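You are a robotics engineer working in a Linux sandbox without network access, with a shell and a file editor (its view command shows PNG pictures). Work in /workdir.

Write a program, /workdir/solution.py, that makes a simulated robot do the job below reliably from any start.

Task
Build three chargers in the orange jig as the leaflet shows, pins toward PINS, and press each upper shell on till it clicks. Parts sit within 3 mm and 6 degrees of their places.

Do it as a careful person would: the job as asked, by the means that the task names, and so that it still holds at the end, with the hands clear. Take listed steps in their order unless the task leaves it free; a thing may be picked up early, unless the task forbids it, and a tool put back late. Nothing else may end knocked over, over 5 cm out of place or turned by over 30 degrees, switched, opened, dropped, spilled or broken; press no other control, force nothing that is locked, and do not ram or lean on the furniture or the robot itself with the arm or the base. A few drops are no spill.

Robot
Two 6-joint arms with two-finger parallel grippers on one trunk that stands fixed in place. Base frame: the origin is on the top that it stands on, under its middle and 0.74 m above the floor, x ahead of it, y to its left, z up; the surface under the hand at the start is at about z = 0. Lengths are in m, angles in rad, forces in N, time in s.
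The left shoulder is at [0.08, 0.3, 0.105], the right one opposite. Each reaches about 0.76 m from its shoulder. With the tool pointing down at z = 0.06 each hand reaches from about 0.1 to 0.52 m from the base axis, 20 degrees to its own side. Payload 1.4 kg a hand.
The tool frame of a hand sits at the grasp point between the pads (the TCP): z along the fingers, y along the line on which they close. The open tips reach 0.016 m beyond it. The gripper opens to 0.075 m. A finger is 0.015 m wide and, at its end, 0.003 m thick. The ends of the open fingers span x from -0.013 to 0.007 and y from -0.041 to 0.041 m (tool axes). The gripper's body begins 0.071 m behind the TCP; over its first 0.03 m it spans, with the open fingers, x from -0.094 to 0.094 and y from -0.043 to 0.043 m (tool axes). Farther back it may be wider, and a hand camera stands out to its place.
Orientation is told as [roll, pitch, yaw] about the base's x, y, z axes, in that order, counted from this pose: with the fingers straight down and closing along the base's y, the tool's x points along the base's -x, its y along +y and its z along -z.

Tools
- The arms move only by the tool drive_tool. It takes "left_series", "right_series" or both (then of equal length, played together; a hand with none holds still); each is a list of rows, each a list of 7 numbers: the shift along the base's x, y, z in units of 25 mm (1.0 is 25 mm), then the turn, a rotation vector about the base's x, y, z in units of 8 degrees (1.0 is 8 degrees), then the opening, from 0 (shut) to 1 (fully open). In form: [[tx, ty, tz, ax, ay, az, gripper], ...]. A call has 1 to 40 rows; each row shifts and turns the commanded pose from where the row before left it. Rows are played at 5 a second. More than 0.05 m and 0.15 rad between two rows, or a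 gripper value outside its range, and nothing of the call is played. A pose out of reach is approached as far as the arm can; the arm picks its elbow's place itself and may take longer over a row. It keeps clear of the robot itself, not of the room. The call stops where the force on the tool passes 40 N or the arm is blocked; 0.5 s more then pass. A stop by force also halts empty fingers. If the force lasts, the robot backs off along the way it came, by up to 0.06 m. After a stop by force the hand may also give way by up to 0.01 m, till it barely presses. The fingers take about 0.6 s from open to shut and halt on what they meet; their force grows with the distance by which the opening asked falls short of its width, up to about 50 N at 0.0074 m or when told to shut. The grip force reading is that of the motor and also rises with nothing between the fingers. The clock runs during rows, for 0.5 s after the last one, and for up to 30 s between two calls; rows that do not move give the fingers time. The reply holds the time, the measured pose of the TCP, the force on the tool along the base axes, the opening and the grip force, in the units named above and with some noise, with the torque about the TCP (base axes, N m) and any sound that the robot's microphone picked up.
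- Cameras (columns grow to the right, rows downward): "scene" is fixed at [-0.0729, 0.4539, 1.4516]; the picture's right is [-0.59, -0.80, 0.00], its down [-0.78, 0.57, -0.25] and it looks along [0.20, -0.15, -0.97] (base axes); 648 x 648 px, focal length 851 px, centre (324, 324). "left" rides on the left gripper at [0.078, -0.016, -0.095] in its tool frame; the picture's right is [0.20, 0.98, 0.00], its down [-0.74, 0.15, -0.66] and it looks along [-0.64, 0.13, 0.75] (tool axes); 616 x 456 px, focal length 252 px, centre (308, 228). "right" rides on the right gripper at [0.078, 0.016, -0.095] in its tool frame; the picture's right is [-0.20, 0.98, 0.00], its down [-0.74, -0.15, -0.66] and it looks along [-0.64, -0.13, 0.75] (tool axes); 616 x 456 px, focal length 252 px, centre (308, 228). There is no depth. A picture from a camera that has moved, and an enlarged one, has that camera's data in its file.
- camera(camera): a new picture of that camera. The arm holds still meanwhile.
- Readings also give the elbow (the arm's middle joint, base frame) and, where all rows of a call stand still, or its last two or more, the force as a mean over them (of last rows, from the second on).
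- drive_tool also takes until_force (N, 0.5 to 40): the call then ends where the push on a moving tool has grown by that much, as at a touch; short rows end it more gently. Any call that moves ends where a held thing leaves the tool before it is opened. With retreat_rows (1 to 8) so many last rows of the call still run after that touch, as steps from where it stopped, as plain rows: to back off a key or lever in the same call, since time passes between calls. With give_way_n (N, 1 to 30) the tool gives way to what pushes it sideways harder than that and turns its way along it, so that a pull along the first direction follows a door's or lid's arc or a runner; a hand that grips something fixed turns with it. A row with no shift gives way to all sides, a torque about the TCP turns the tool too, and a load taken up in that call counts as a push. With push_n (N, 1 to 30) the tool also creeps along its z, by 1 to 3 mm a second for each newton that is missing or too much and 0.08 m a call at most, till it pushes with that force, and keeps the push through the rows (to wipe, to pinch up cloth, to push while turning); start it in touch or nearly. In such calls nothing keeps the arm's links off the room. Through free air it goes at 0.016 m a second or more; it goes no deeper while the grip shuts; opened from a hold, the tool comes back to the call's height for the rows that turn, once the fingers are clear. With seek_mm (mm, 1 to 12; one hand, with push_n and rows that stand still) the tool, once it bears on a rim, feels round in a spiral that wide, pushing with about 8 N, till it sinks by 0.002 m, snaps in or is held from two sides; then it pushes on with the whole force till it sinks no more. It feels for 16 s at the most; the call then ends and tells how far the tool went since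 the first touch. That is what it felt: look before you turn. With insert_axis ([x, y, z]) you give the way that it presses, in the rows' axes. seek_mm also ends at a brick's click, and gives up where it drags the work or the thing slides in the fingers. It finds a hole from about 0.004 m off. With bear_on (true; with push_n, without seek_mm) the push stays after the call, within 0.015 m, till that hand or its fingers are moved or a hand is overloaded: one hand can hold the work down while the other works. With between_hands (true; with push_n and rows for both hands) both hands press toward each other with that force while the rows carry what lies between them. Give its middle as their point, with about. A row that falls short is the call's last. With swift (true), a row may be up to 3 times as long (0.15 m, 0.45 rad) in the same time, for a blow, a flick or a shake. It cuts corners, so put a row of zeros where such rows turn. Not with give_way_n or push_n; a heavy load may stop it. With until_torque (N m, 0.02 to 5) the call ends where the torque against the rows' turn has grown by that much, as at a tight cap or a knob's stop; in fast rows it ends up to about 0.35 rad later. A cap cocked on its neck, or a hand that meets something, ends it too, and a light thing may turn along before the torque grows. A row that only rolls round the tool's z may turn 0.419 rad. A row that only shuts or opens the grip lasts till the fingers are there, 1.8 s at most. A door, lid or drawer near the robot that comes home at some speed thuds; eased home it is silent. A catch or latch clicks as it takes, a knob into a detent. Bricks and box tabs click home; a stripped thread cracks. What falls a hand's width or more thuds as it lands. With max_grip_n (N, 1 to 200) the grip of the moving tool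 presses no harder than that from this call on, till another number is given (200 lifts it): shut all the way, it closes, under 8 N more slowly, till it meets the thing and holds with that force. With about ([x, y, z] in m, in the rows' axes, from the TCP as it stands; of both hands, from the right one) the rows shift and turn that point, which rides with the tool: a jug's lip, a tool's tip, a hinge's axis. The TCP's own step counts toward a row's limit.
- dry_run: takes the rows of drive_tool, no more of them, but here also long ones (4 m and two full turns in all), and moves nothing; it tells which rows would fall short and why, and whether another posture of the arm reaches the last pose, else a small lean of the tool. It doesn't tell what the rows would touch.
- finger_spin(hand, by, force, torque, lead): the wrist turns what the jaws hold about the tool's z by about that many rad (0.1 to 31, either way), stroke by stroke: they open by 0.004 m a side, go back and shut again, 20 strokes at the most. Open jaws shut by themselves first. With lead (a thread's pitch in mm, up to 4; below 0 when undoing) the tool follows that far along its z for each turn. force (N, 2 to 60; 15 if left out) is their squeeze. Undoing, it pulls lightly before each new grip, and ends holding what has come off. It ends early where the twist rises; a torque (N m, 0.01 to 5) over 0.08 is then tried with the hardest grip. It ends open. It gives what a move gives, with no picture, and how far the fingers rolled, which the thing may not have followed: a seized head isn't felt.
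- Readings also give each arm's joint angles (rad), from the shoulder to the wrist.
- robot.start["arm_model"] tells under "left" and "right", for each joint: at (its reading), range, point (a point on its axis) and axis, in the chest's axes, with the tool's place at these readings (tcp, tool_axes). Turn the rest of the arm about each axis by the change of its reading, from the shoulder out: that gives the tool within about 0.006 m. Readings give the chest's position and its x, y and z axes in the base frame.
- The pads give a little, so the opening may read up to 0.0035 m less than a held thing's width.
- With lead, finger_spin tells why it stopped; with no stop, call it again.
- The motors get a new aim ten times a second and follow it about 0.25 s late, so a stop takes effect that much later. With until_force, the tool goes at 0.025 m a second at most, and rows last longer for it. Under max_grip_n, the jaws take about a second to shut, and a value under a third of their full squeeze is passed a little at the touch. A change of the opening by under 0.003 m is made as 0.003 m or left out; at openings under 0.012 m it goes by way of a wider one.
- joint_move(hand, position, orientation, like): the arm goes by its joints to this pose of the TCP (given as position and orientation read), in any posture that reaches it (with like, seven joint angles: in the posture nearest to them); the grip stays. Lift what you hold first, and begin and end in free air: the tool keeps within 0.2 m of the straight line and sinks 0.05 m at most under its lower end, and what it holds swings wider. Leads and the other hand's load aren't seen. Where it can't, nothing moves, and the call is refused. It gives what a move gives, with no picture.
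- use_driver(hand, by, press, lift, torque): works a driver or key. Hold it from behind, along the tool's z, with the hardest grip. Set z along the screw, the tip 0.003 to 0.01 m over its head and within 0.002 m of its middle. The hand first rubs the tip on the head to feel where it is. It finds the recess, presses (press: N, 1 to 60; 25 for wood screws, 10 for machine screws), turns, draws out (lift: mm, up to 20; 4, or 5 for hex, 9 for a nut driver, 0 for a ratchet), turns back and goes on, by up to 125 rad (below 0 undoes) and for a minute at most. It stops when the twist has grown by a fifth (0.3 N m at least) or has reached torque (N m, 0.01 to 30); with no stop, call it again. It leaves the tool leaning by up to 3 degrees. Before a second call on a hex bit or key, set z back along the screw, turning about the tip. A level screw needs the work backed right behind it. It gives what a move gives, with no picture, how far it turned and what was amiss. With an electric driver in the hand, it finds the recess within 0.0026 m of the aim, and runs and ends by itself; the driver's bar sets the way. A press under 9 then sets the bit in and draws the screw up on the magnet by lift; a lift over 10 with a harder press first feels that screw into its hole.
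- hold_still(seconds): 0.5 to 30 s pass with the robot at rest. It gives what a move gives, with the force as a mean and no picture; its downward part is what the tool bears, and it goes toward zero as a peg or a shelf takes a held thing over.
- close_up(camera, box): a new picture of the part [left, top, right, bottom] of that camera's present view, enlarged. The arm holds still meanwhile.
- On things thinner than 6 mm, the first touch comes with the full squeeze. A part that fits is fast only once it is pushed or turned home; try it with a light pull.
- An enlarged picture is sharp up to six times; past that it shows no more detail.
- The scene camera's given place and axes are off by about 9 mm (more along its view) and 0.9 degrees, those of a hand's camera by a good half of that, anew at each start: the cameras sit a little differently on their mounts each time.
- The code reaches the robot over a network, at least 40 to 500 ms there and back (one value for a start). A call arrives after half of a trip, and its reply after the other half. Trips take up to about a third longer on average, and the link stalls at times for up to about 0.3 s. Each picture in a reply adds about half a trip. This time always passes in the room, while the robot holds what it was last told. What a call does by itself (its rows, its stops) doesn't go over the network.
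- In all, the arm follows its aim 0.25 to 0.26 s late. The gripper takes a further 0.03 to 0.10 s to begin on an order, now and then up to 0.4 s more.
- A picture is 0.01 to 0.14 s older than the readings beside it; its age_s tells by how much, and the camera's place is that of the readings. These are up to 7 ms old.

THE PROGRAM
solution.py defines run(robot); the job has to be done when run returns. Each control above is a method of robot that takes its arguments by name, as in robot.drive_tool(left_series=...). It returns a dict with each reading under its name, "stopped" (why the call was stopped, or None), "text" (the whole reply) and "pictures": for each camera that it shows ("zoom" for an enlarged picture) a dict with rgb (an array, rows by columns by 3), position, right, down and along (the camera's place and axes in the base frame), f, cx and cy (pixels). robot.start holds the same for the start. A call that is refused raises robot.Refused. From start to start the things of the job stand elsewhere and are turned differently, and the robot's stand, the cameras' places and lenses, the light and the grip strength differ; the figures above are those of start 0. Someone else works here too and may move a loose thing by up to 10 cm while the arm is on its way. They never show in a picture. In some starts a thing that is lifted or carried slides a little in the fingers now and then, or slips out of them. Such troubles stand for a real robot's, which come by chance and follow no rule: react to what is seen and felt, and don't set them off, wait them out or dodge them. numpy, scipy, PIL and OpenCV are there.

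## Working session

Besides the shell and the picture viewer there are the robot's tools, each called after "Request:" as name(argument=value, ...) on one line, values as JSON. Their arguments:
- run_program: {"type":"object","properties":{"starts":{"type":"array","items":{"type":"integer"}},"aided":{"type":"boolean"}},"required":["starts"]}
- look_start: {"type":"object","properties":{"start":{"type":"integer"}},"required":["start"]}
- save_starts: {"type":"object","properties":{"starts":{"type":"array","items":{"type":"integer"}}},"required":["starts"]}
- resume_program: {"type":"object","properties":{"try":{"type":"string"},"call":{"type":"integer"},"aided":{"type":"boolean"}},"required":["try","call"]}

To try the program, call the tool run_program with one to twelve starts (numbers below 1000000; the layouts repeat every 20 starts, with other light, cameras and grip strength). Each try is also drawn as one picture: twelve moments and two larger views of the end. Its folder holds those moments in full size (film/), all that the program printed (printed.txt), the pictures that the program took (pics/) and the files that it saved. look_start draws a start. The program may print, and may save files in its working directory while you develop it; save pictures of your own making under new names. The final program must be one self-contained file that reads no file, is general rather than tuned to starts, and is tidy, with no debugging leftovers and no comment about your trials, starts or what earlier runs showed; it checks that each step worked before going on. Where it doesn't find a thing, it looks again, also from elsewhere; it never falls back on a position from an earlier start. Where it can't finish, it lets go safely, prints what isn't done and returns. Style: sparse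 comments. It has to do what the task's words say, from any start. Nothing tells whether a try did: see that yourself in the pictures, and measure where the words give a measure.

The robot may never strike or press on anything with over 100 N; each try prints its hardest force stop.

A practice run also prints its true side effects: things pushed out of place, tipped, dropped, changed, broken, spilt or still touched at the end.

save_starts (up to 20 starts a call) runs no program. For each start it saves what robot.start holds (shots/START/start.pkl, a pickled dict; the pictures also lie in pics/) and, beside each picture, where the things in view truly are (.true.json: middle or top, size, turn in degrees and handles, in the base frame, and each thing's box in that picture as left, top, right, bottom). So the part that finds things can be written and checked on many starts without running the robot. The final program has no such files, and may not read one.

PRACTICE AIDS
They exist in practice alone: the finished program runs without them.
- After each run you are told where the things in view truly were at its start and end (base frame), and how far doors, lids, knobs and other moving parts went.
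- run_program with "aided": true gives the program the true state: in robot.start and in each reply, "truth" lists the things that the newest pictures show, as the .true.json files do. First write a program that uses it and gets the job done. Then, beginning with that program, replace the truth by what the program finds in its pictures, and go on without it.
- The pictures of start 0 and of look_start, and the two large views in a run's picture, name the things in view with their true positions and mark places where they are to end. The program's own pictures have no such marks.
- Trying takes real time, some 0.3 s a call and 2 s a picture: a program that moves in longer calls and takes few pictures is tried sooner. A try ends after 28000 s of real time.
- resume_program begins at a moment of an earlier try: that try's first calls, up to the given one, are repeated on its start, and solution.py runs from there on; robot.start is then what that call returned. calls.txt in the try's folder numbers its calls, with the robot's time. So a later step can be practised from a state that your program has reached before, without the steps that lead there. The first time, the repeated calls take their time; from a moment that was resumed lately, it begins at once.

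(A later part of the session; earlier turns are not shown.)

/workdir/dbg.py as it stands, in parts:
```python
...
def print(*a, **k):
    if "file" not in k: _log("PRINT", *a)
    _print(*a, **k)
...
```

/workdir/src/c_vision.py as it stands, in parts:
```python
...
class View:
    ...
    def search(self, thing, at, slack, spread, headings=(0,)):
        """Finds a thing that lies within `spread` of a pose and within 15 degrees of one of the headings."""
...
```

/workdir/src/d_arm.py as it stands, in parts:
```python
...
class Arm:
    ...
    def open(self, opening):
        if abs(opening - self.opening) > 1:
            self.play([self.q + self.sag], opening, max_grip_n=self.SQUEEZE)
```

```bash
cd /workdir; cat > tmp/hood3.py <<'EOF'
import re,glob,sys,numpy as np
np.set_printoptions(precision=1,suppress=True,linewidth=200)
rows=[]
for run in sys.argv[1:]:
  for f in sorted(glob.glob(f'runs/{run}_*/log.txt')):
    on=False; path=[]
    for l in open(f):
        if 'HOOD' in l: on=True
        if 'SEATED' in l or 'PRINT' in l: on=False
        m=re.search(r'OFF (\S+) (\S+) (\S+) (\S+) (\S+) (\S+) miss (\S+) (\S+) (\S+) (\S+) (\S+)',l)
        if m: path.append(np.array(m.groups(),float))
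        m=re.search(r'bay \d upper shell off (\S+) (\S+) (\S+) (\S+) (\S+) (\S+)',l)
        if m:
            v=np.array(m.groups(),float)
            if on and len(path)>=5 and abs(path[0][3])>70 and abs(path[-1][3])<70 and v[2]<15:
                p=np.array(path); jump=v-p[-1,:6]; e=p[:,2]+jump[2]-p[:,4]*.054
                i=np.argmax(e<12.3) if (e<12.3).any() else -1
                rows.append((f[5:16],v,p[-1,6:11],jump,p[i,0]+jump[0],np.sign(p[0,3])))
            path=[]
bad=lambda v: v[2]+abs(v[3])*.023+abs(v[4])*.0555>10.3
print(len(rows),sum(bad(r[1]) for r in rows),'jump',np.mean([r[3]*[1,r[5],1,r[5],1,1] for r in rows],0),np.std([r[3]*[1,r[5],1,r[5],1,1] for r in rows],0))
for n,v,miss,jump,x,s in sorted(rows,key=lambda r:r[4]):
    if bad(v) or v[2]-v[4]*.04>9: print(n,'BAD' if bad(v) else '   ',f'x@pass {x:.1f}',v,'rib',round(v[2]-v[4]*.04,1),'miss',miss,s)
x=np.array([r[4] for r in rows]); b=np.array([bad(r[1]) or r[1][2]-r[1][4]*.04>9 for r in rows])
print(' '.join(f"[{lo:+.1f}] {b[(x>=lo)&(x<lo+.5)].sum()}/{((x>=lo)&(x<lo+.5)).sum()}" for lo in np.arange(-2,5,.5)))
EOF
python tmp/hood3.py 024 027 028; python ov.py 028_start68 161 348 392 872
```

```text
166 67 jump [ 0.6 -0.3  0.2  0.3 -1.4 -0.5] [0.5 0.5 0.3 1.  1.5 2.7]
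028_start78     x@pass -1.5 [ 4.5  2.1  8.8 14.  -9.  -5. ] rib 9.2 miss [-2.5 -0.3 -1.7 -4.   6. ] 1.0
024_start30 BAD x@pass -1.4 [  1.1   2.    9.7  23.  -12.    2. ] rib 10.2 miss [-0.6 -0.5 -0.8 -1.   4. ] 1.0
027_start71 BAD x@pass -1.3 [ -1.3  -2.7  11.4 -28.  -22.   -3. ] rib 12.3 miss [ 1.8 -0.5 -3.5  7.  -0. ] -1.0
028_start68 BAD x@pass -1.0 [-0.8  1.7 10.7 26.   3.  -6. ] rib 10.6 miss [ 1.7  0.3 -2.7 -1.  -8. ] 1.0
024_start23 BAD x@pass -0.7 [ -0.5  -0.8  10.7  15.  -12.   -2. ] rib 11.2 miss [ 1.4  1.  -2.7 -2.   2. ] 1.0
024_start23 BAD x@pass -0.7 [ -0.5   2.3  10.7  12.  -14.    3. ] rib 11.3 miss [  1.5  -0.7  -2.5 -10.    2. ] 1.0
024_start34 BAD x@pass -0.7 [  0.2  -0.3  10.4 -18.  -14.   -1. ] rib 11.0 miss [ 1.3 -0.6 -2.4  5.  -3. ] -1.0
024_start39 BAD x@pass -0.7 [-0.6 -0.  10.7 18.  -9.  -0. ] rib 11.1 miss [ 1.7  0.9 -2.7  0.  -1. ] 1.0
024_start34     x@pass -0.5 [  1.    0.1   8.6  12.  -18.   -2. ] rib 9.3 miss [ 0.2  0.7 -0.8  4.   1. ] 1.0
024_start24 BAD x@pass -0.4 [ 3.3  4.3 14.5 10.  -8.   1. ] rib 14.8 miss [-1.  -2.6 -6.5 -9.   3. ] 1.0
024_start39 BAD x@pass -0.1 [ 1.2  0.1 10.7 21.  -6.   2. ] rib 10.9 miss [ 0.2  1.2 -2.3  3.   4. ] 1.0
027_start71 BAD x@pass -0.1 [ 0.6 -2.5 10.6 -4.  -2.  -0. ] rib 10.7 miss [ 0.2 -0.1 -2.6  3.   3. ] -1.0
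024_start37     x@pass -0.1 [ 1.5  1.7  9.1 31.  -1.   2. ] rib 9.1 miss [-0.5 -0.7 -1.8 -6.   1. ] 1.0
024_start30     x@pass -0.0 [  2.3  -0.7   8.6  -9.  -21.    2. ] rib 9.4 miss [-0.3  0.7 -0.5  5.   4. ] -1.0
024_start23     x@pass 0.0 [  1.6  -0.6   8.5 -12.  -17.    4. ] rib 9.2 miss [-0.4  0.3  0.   3.   2. ] -1.0
024_start23 BAD x@pass 0.1 [  0.4  -0.1  10.9  12.  -19.  -10. ] rib 11.7 miss [  0.6   0.3  -2.7 -11.    5. ] 1.0
027_start71 BAD x@pass 0.3 [  0.2  -0.7  10.6 -10.   -7.   -2. ] rib 10.9 miss [ 1.4 -0.6 -2.9  1.   3. ] -1.0
028_start74 BAD x@pass 0.3 [ 0.6  2.9 10.6 12.  -0.  -3. ] rib 10.6 miss [ 0.2 -0.6 -2.9 -9.   0. ] 1.0
024_start27 BAD x@pass 0.3 [ 0.5 -0.4 11.  26.  -2.  -3. ] rib 11.1 miss [ 1.2  0.9 -2.6  1.  -1. ] 1.0
024_start32 BAD x@pass 0.4 [  2.5  -2.    9.4 -31.  -22.    3. ] rib 10.3 miss [-1.1  0.6 -1.4  9.   3. ] -1.0
024_start23 BAD x@pass 0.4 [ 0.4 -0.9 10.9  2.  -9.  -7. ] rib 11.3 miss [ 1.2  1.1 -2.9 -3.   8. ] 1.0
027_start71     x@pass 0.5 [ -0.2  -1.9   7.4 -13.  -42.    4. ] rib 9.1 miss [ 0.9 -0.  -0.1 -2.  -1. ] -1.0
028_start68 BAD x@pass 0.5 [ 0.8  2.8 11.2 17.  -9.  -3. ] rib 11.6 miss [-0.3 -0.4 -3.8 -8.   1. ] 1.0
028_start79     x@pass 0.5 [ 0.5  2.1  9.4 17.  -9.   4. ] rib 9.8 miss [ 0.7  0.  -2.   1.   3. ] 1.0
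024_start27 BAD x@pass 0.5 [  2.6   2.5   9.8  29.  -13.   -3. ] rib 10.3 miss [-1.3 -1.3 -1.8 -9.   6. ] 1.0
027_start70     x@pass 0.6 [  1.4  -2.    8.6   5.  -27.   -1. ] rib 9.7 miss [ 0.3  0.5 -0.5  2.  -1. ] -1.0
024_start27 BAD x@pass 0.6 [ 0.6  0.2 10.4 30.  -2.  -1. ] rib 10.5 miss [ 0.9  0.6 -2.2 -0.   1. ] 1.0
024_start33 BAD x@pass 0.6 [  0.6   1.6  10.3  49.  -24.   -0. ] rib 11.3 miss [-0.2 -0.3 -2.7 -5.   4. ] 1.0
027_start62 BAD x@pass 0.6 [  0.6   0.6   8.1   7.  -44.   -6. ] rib 9.9 miss [-0.  -0.  -0.1  0.   1. ] 1.0
027_start62     x@pass 0.6 [  0.6   2.    7.5  18.  -40.    2. ] rib 9.1 miss [ 0.4 -0.3 -0.1 -2.  -1. ] 1.0
027_start63 BAD x@pass 0.6 [  1.4   1.8   8.2   2.  -39.    5. ] rib 9.8 miss [-0.4  0.5 -0.5  2.   1. ] 1.0
024_start23 BAD x@pass 0.7 [  1.    1.2   9.6   4.  -14.    4. ] rib 10.2 miss [-0.3 -0.3 -0.3 -4.   2. ] 1.0
027_start71 BAD x@pass 0.7 [ 0.9 -2.3 10.7 -7.   1.   2. ] rib 10.7 miss [ 0.7  0.3 -2.6  5.   2. ] -1.0
027_start63     x@pass 0.7 [  1.5   0.6   8.8   7.  -21.   -5. ] rib 9.6 miss [-0.6  0.4 -1.1 -8.   1. ] 1.0
027_start72 BAD x@pass 0.7 [  2.1  -1.8   9.8 -35.  -14.    2. ] rib 10.4 miss [-0.2  0.1 -2.2  5.   4. ] -1.0
028_start68 BAD x@pass 0.7 [  0.5   3.2  10.6  25.  -11.    3. ] rib 11.0 miss [-0.1 -0.5 -3.  -7.   2. ] 1.0
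027_start71 BAD x@pass 0.8 [ 0.7 -1.5 10.7 -8.  -2.   2. ] rib 10.8 miss [ 1.   0.3 -3.2  6.   1. ] -1.0
024_start23 BAD x@pass 0.8 [  0.8  -0.4  11.4  21.  -48.   -4. ] rib 13.3 miss [ 0.2  0.2 -3.7 -2.   7. ] 1.0
024_start23 BAD x@pass 0.8 [  0.8  -0.3  10.9   5.  -11.   -1. ] rib 11.3 miss [ 0.7  0.8 -2.8 -6.   9. ] 1.0
024_start32 BAD x@pass 0.8 [  0.8  -0.4  11.3 -38.   -1.    2. ] rib 11.3 miss [ 0.8 -0.7 -3.1  1.   1. ] -1.0
028_start68 BAD x@pass 0.8 [  0.8   2.9  11.3  50.  -20.    4. ] rib 12.1 miss [ 0.7 -0.5 -3.7 -5.   0. ] 1.0
028_start68 BAD x@pass 0.8 [  1.2   3.2  10.9  40.  -16.    4. ] rib 11.5 miss [-0.2 -0.3 -3.2 -6.   4. ] 1.0
028_start80 BAD x@pass 0.9 [  1.7  -1.2  10.2 -19.  -16.    2. ] rib 10.8 miss [-0.3  0.4 -1.9  2.   8. ] -1.0
024_start36     x@pass 0.9 [  1.    1.6   7.6  11.  -36.   -0. ] rib 9.0 miss [-0.2 -0.7  0.1 -7.  -1. ] 1.0
027_start63 BAD x@pass 0.9 [  0.9  -1.2  11.6 -12.  -31.   -1. ] rib 12.8 miss [ 0.  -0.6 -4.   2.  10. ] -1.0
024_start23 BAD x@pass 0.9 [ 0.9 -0.9 11.  -2.  -8.  -8. ] rib 11.3 miss [ 0.8  1.  -2.9  1.   5. ] 1.0
027_start61 BAD x@pass 1.0 [  1.2   0.9   7.7   9.  -48.   -4. ] rib 9.6 miss [ 0.  -0.2 -0.1 -2.   1. ] 1.0
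024_start32 BAD x@pass 1.0 [ 1.   0.4 11.  16.  -5.  -1. ] rib 11.2 miss [ 0.   0.6 -2.3 -1.   1. ] 1.0
024_start32 BAD x@pass 1.0 [  1.    0.   10.4  18.    1.  -10. ] rib 10.4 miss [ 0.7  0.2 -1.8 -6.  -3. ] 1.0
027_start63 BAD x@pass 1.0 [  0.1  -1.6   8.3 -12.  -55.    1. ] rib 10.5 miss [ 0.7  0.9 -0.5  6.  -2. ] -1.0
024_start32 BAD x@pass 1.1 [ 1.1 -0.1 10.8 14.  -3.  -5. ] rib 10.9 miss [ 0.9  0.1 -2.  -3.  -2. ] 1.0
028_start68 BAD x@pass 1.1 [ 1.8  2.1 10.6  6.   0.  -9. ] rib 10.6 miss [ 0.1 -0.5 -2.9 -5.  -4. ] 1.0
024_start37 BAD x@pass 1.2 [  2.4  -0.3   8.8 -36.  -42.    0. ] rib 10.5 miss [-1.7 -0.5 -0.9  2.   8. ] -1.0
027_start71 BAD x@pass 1.4 [ 0.1 -0.5 10.2 -8.   1.   4. ] rib 10.2 miss [ 1.6 -0.  -2.5  2.  -5. ] -1.0
028_start68 BAD x@pass 1.4 [ 1.4  2.2 10.7 32.  -7.  -6. ] rib 11.0 miss [ 0.4 -0.4 -3.  -4.   3. ] 1.0
027_start61 BAD x@pass 1.4 [  1.1   1.4   7.9   3.  -43.   -3. ] rib 9.6 miss [ 0.2  0.1 -0.  -2.  -1. ] 1.0
024_start32 BAD x@pass 1.7 [ 1.7 -0.2 11.  16.  -7.   0. ] rib 11.3 miss [ 0.1  0.5 -2.3 -7.  -4. ] 1.0
024_start39 BAD x@pass 1.7 [  1.6   0.7  10.5  27.  -10.   -2. ] rib 10.9 miss [ 0.3 -0.  -1.8 -6.   0. ] 1.0
028_start68     x@pass 1.7 [ 1.8  2.2  9.8  0.  -6.  -8. ] rib 10.0 miss [-0.1 -0.5 -1.7 -6.  -2. ] 1.0
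027_start72     x@pass 1.7 [  3.9  -0.9   7.7 -18.  -36.    0. ] rib 9.1 miss [-1.3 -0.5 -0.   6.  -2. ] -1.0
024_start34 BAD x@pass 1.9 [  3.1  -1.8   9.5 -16.  -23.   -0. ] rib 10.4 miss [-1.3  0.8 -1.4  3.  11. ] -1.0
024_start33 BAD x@pass 2.0 [ 1.9  0.5 10.5 24.  -8.  -9. ] rib 10.8 miss [ 0.4 -0.2 -2.6 -4.  -1. ] 1.0
024_start27 BAD x@pass 2.0 [  2.   -0.    9.6  14.  -10.   -2. ] rib 10.0 miss [-0.6  0.6 -1.4  3.   2. ] 1.0
024_start28     x@pass 2.1 [ 2.1  1.4  9.5  5.  -9.   2. ] rib 9.9 miss [-0.2 -1.  -0.8 -8.   5. ] -1.0
027_start66     x@pass 2.1 [  2.7   1.7   9.2  11.  -14.   -3. ] rib 9.8 miss [-0.6 -0.4 -2.   0.   6. ] 1.0
024_start23 BAD x@pass 2.2 [  2.8  -0.2   9.6 -18.  -18.    1. ] rib 10.3 miss [-0.9  0.1 -1.7  0.  10. ] -1.0
024_start23     x@pass 2.2 [  2.2  -1.8   8.9   0.  -11.   -3. ] rib 9.3 miss [-0.5  0.9 -0.9  1.   9. ] -1.0
024_start27     x@pass 2.2 [  2.   -1.3   8.7 -30.  -11.    1. ] rib 9.1 miss [ 0.1  1.1 -0.8  7.   3. ] -1.0
028_start73     x@pass 2.2 [  2.9   1.7   8.5  23.  -15.   -3. ] rib 9.1 miss [-0.6  0.2 -1.4 -0.   5. ] 1.0
028_start80 BAD x@pass 2.2 [  3.4  -1.3   9.5 -21.  -18.    3. ] rib 10.2 miss [-0.9  0.4 -1.7  2.  11. ] -1.0
024_start33     x@pass 2.3 [  2.2   0.7   8.6  19.  -20.   -3. ] rib 9.4 miss [ 0.4 -0.1 -0.1 -3.  -2. ] 1.0
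024_start39 BAD x@pass 2.5 [ 3.1  1.6  9.3 24.  15.  -5. ] rib 8.7 miss [-1.6 -0.8 -1.1 -6.   3. ] 1.0
028_start80 BAD x@pass 2.5 [  3.4  -1.2   9.4 -18.  -21.   -1. ] rib 10.2 miss [-1.9  0.4 -1.8  2.  11. ] -1.0
027_start65 BAD x@pass 2.6 [  2.4  -1.2  11.1 -17.  -12.    6. ] rib 11.6 miss [-0.6  0.3 -3.3  3.   6. ] -1.0
027_start70     x@pass 2.6 [  1.9   0.5   8.4   7.  -22.   -6. ] rib 9.3 miss [-0.3  0.4 -0.9 -1.  -1. ] 1.0
028_start80 BAD x@pass 2.6 [  3.1  -0.9   9.8 -18.  -16.    4. ] rib 10.4 miss [-1.2 -0.1 -1.7  3.   8. ] -1.0
024_start32 BAD x@pass 2.6 [ 2.6  0.6 10.3 16.  11.  -5. ] rib 9.9 miss [-0.6  0.4 -1.5 -1.  -3. ] 1.0
028_start68 BAD x@pass 2.6 [  2.6  -3.3  11.4 -22.  -19.    1. ] rib 12.2 miss [-1.1  1.2 -3.5  7.  15. ] -1.0
024_start37 BAD x@pass 2.7 [  2.6   0.2   9.8  16.  -21.   -5. ] rib 10.6 miss [-1.   0.6 -1.4  3.   4. ] 1.0
028_start78 BAD x@pass 2.7 [ 2.5  3.  10.4 24.  -5.   1. ] rib 10.6 miss [-0.4 -0.9 -4.  -3.   6. ] 1.0
024_start32 BAD x@pass 2.9 [  2.9  -0.2  10.7  10.  -13.   -9. ] rib 11.2 miss [-0.9 -0.2 -2.  -3.   3. ] 1.0
024_start32 BAD x@pass 3.0 [ 3.  -0.4 10.8  8.  -6.  -6. ] rib 11.0 miss [-1.1  0.5 -2.2 -6.  -1. ] 1.0
024_start32 BAD x@pass 3.0 [ 3.  -0.1 10.6  9.  -4.  -9. ] rib 10.8 miss [-0.8  0.4 -2.5 -4.  -2. ] 1.0
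024_start39 BAD x@pass 3.0 [ 3.  -1.9 11.3  5.   1.  -5. ] rib 11.3 miss [-0.4  2.1 -3.1 -2.  -1. ] 1.0
028_start78 BAD x@pass 3.2 [ 3.3  2.6 10.9 22.  -2.  -7. ] rib 11.0 miss [-1.  -1.2 -3.6 -5.   4. ] 1.0
027_start71 BAD x@pass 3.5 [ 3.5 -3.3 10.6  2.   6.  -2. ] rib 10.4 miss [-1.4  0.8 -2.5  5.   7. ] -1.0
024_start32 BAD x@pass 4.2 [ 4.2  1.2 10.6 25.   1.  -6. ] rib 10.6 miss [-2.2 -0.3 -1.9 -5.   7. ] 1.0
024_start32     x@pass 4.2 [ 4.2  0.4  9.5 11.  -2.  -4. ] rib 9.6 miss [-1.9 -0.4 -1.1 -3.   4. ] 1.0
027_start66     x@pass 4.5 [  4.4  -1.8   9.  -12.  -10.   -1. ] rib 9.4 miss [-2.   0.6 -1.4  3.   9. ] -1.0
[-2.0] 0/0 [-1.5] 3/3 [-1.0] 5/7 [-0.5] 6/10 [+0.0] 7/17 [+0.5] 26/52 [+1.0] 9/19 [+1.5] 6/18 [+2.0] 9/14 [+2.5] 10/12 [+3.0] 4/6 [+3.5] 1/3 [+4.0] 2/2 [+4.5] 1/1
```

View /workdir/tmp/ov.png

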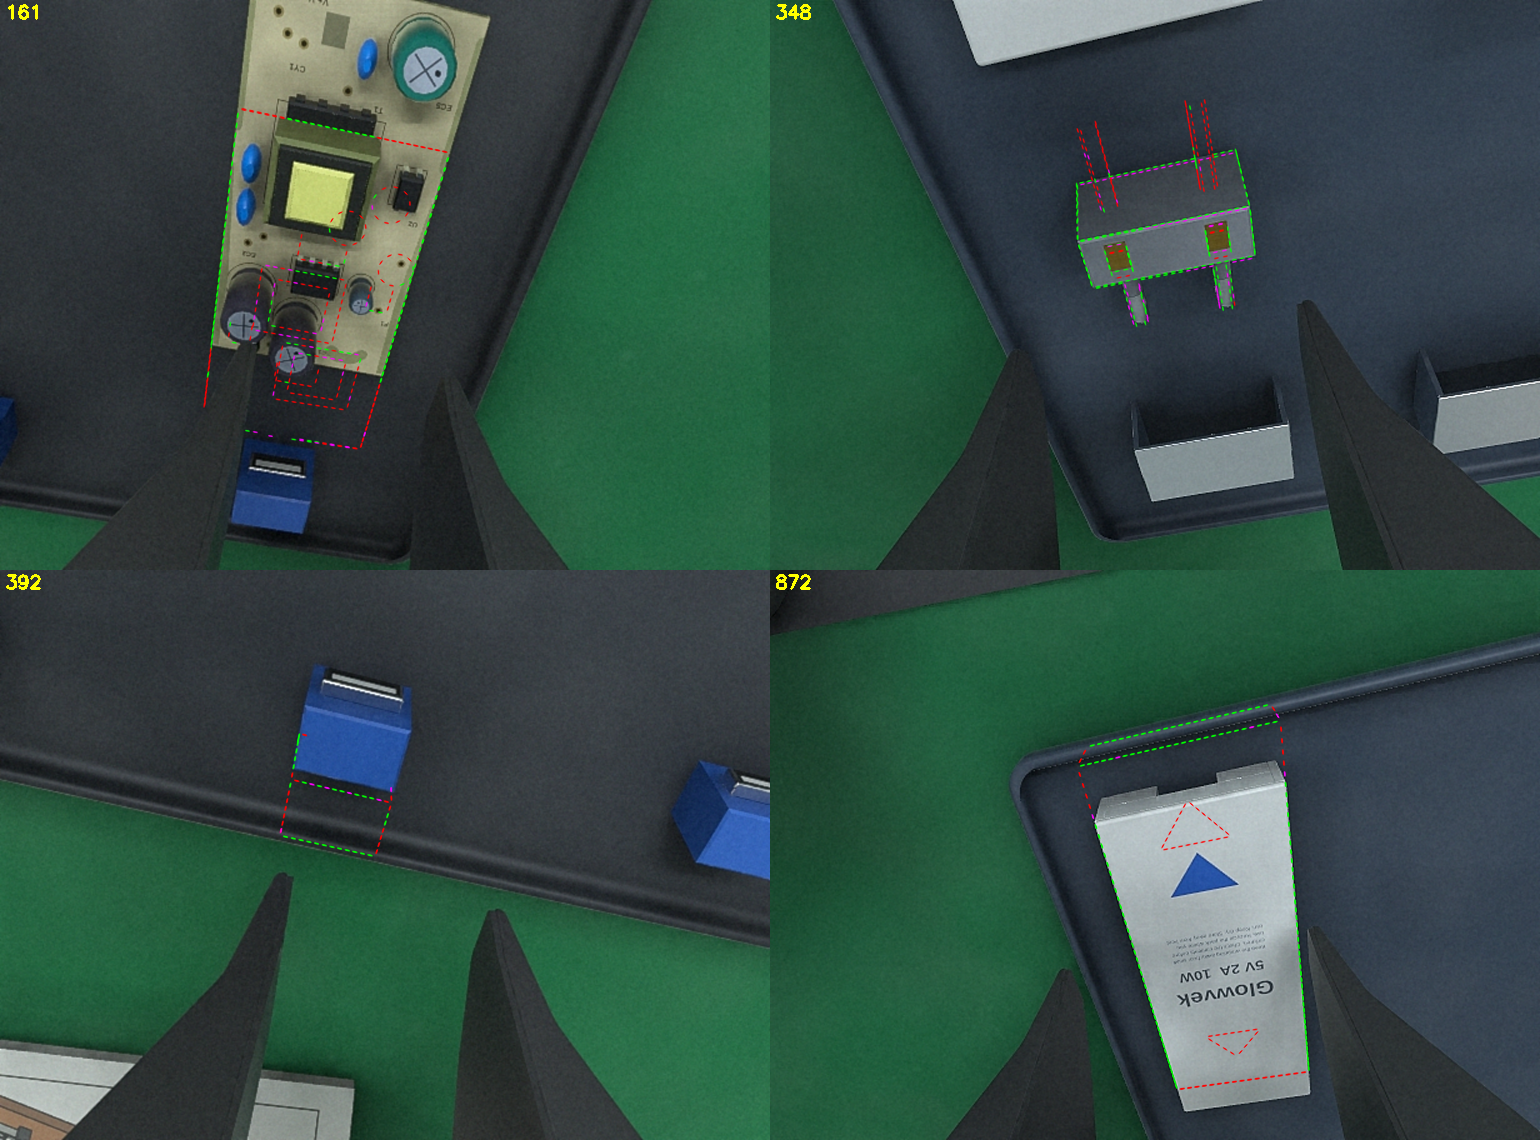

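```bash
cd /workdir && ls && wc -l src/* && cat build.sh && cat ed.py
```

```text
build.sh
c10.py
c2.py
c3.py
c4.py
c5.py
c6.py
c7.py
c8.py
c9.py
c_jig.py
c_jig2.py
c_lo.py
c_small.py
calib.py
crop.py
dbg.py
dev.py
disc.py
ed.py
held.py
kin.py
lib.py
mont.py
old
ov.py
p9.py
pics
probe_lib.py
res.py
res2.py
runs
shots
solution.py
spot.py
src
src_024
src_026
src_027
start0
tmp
vis.py
x1.py
x2.py
x3.py
x4.py
x5.py
x6.py
  137 src/a_geometry.py
  140 src/b_things.py
  301 src/c_vision.py
  287 src/d_arm.py
  519 src/e_job.py
 1384 total
#!/bin/bash
cd /workdir; cat src/[a-e]_*.py > lib.py
if [ "$1" = final ]; then cp lib.py solution.py; else cat lib.py dbg.py $1 > solution.py; fi
python -m pyflakes lib.py 2>/dev/null; python -c "import lib"; wc -l lib.py
B, C, D, J = "src/b_things.py", "src/c_vision.py", "src/d_arm.py", "src/e_job.py"
def sub(path, old, new):
    s = open(path).read()
    assert s.count(old) == 1, (path, old[:60], s.count(old))
    open(path, "w").write(s.replace(old, new))
def between(path, a, b, new):
    s = open(path).read()
    i = s.index(a); j = s.index(b, i + 1) if b else len(s)
    open(path, "w").write(s[:i] + new + s[j:])
```

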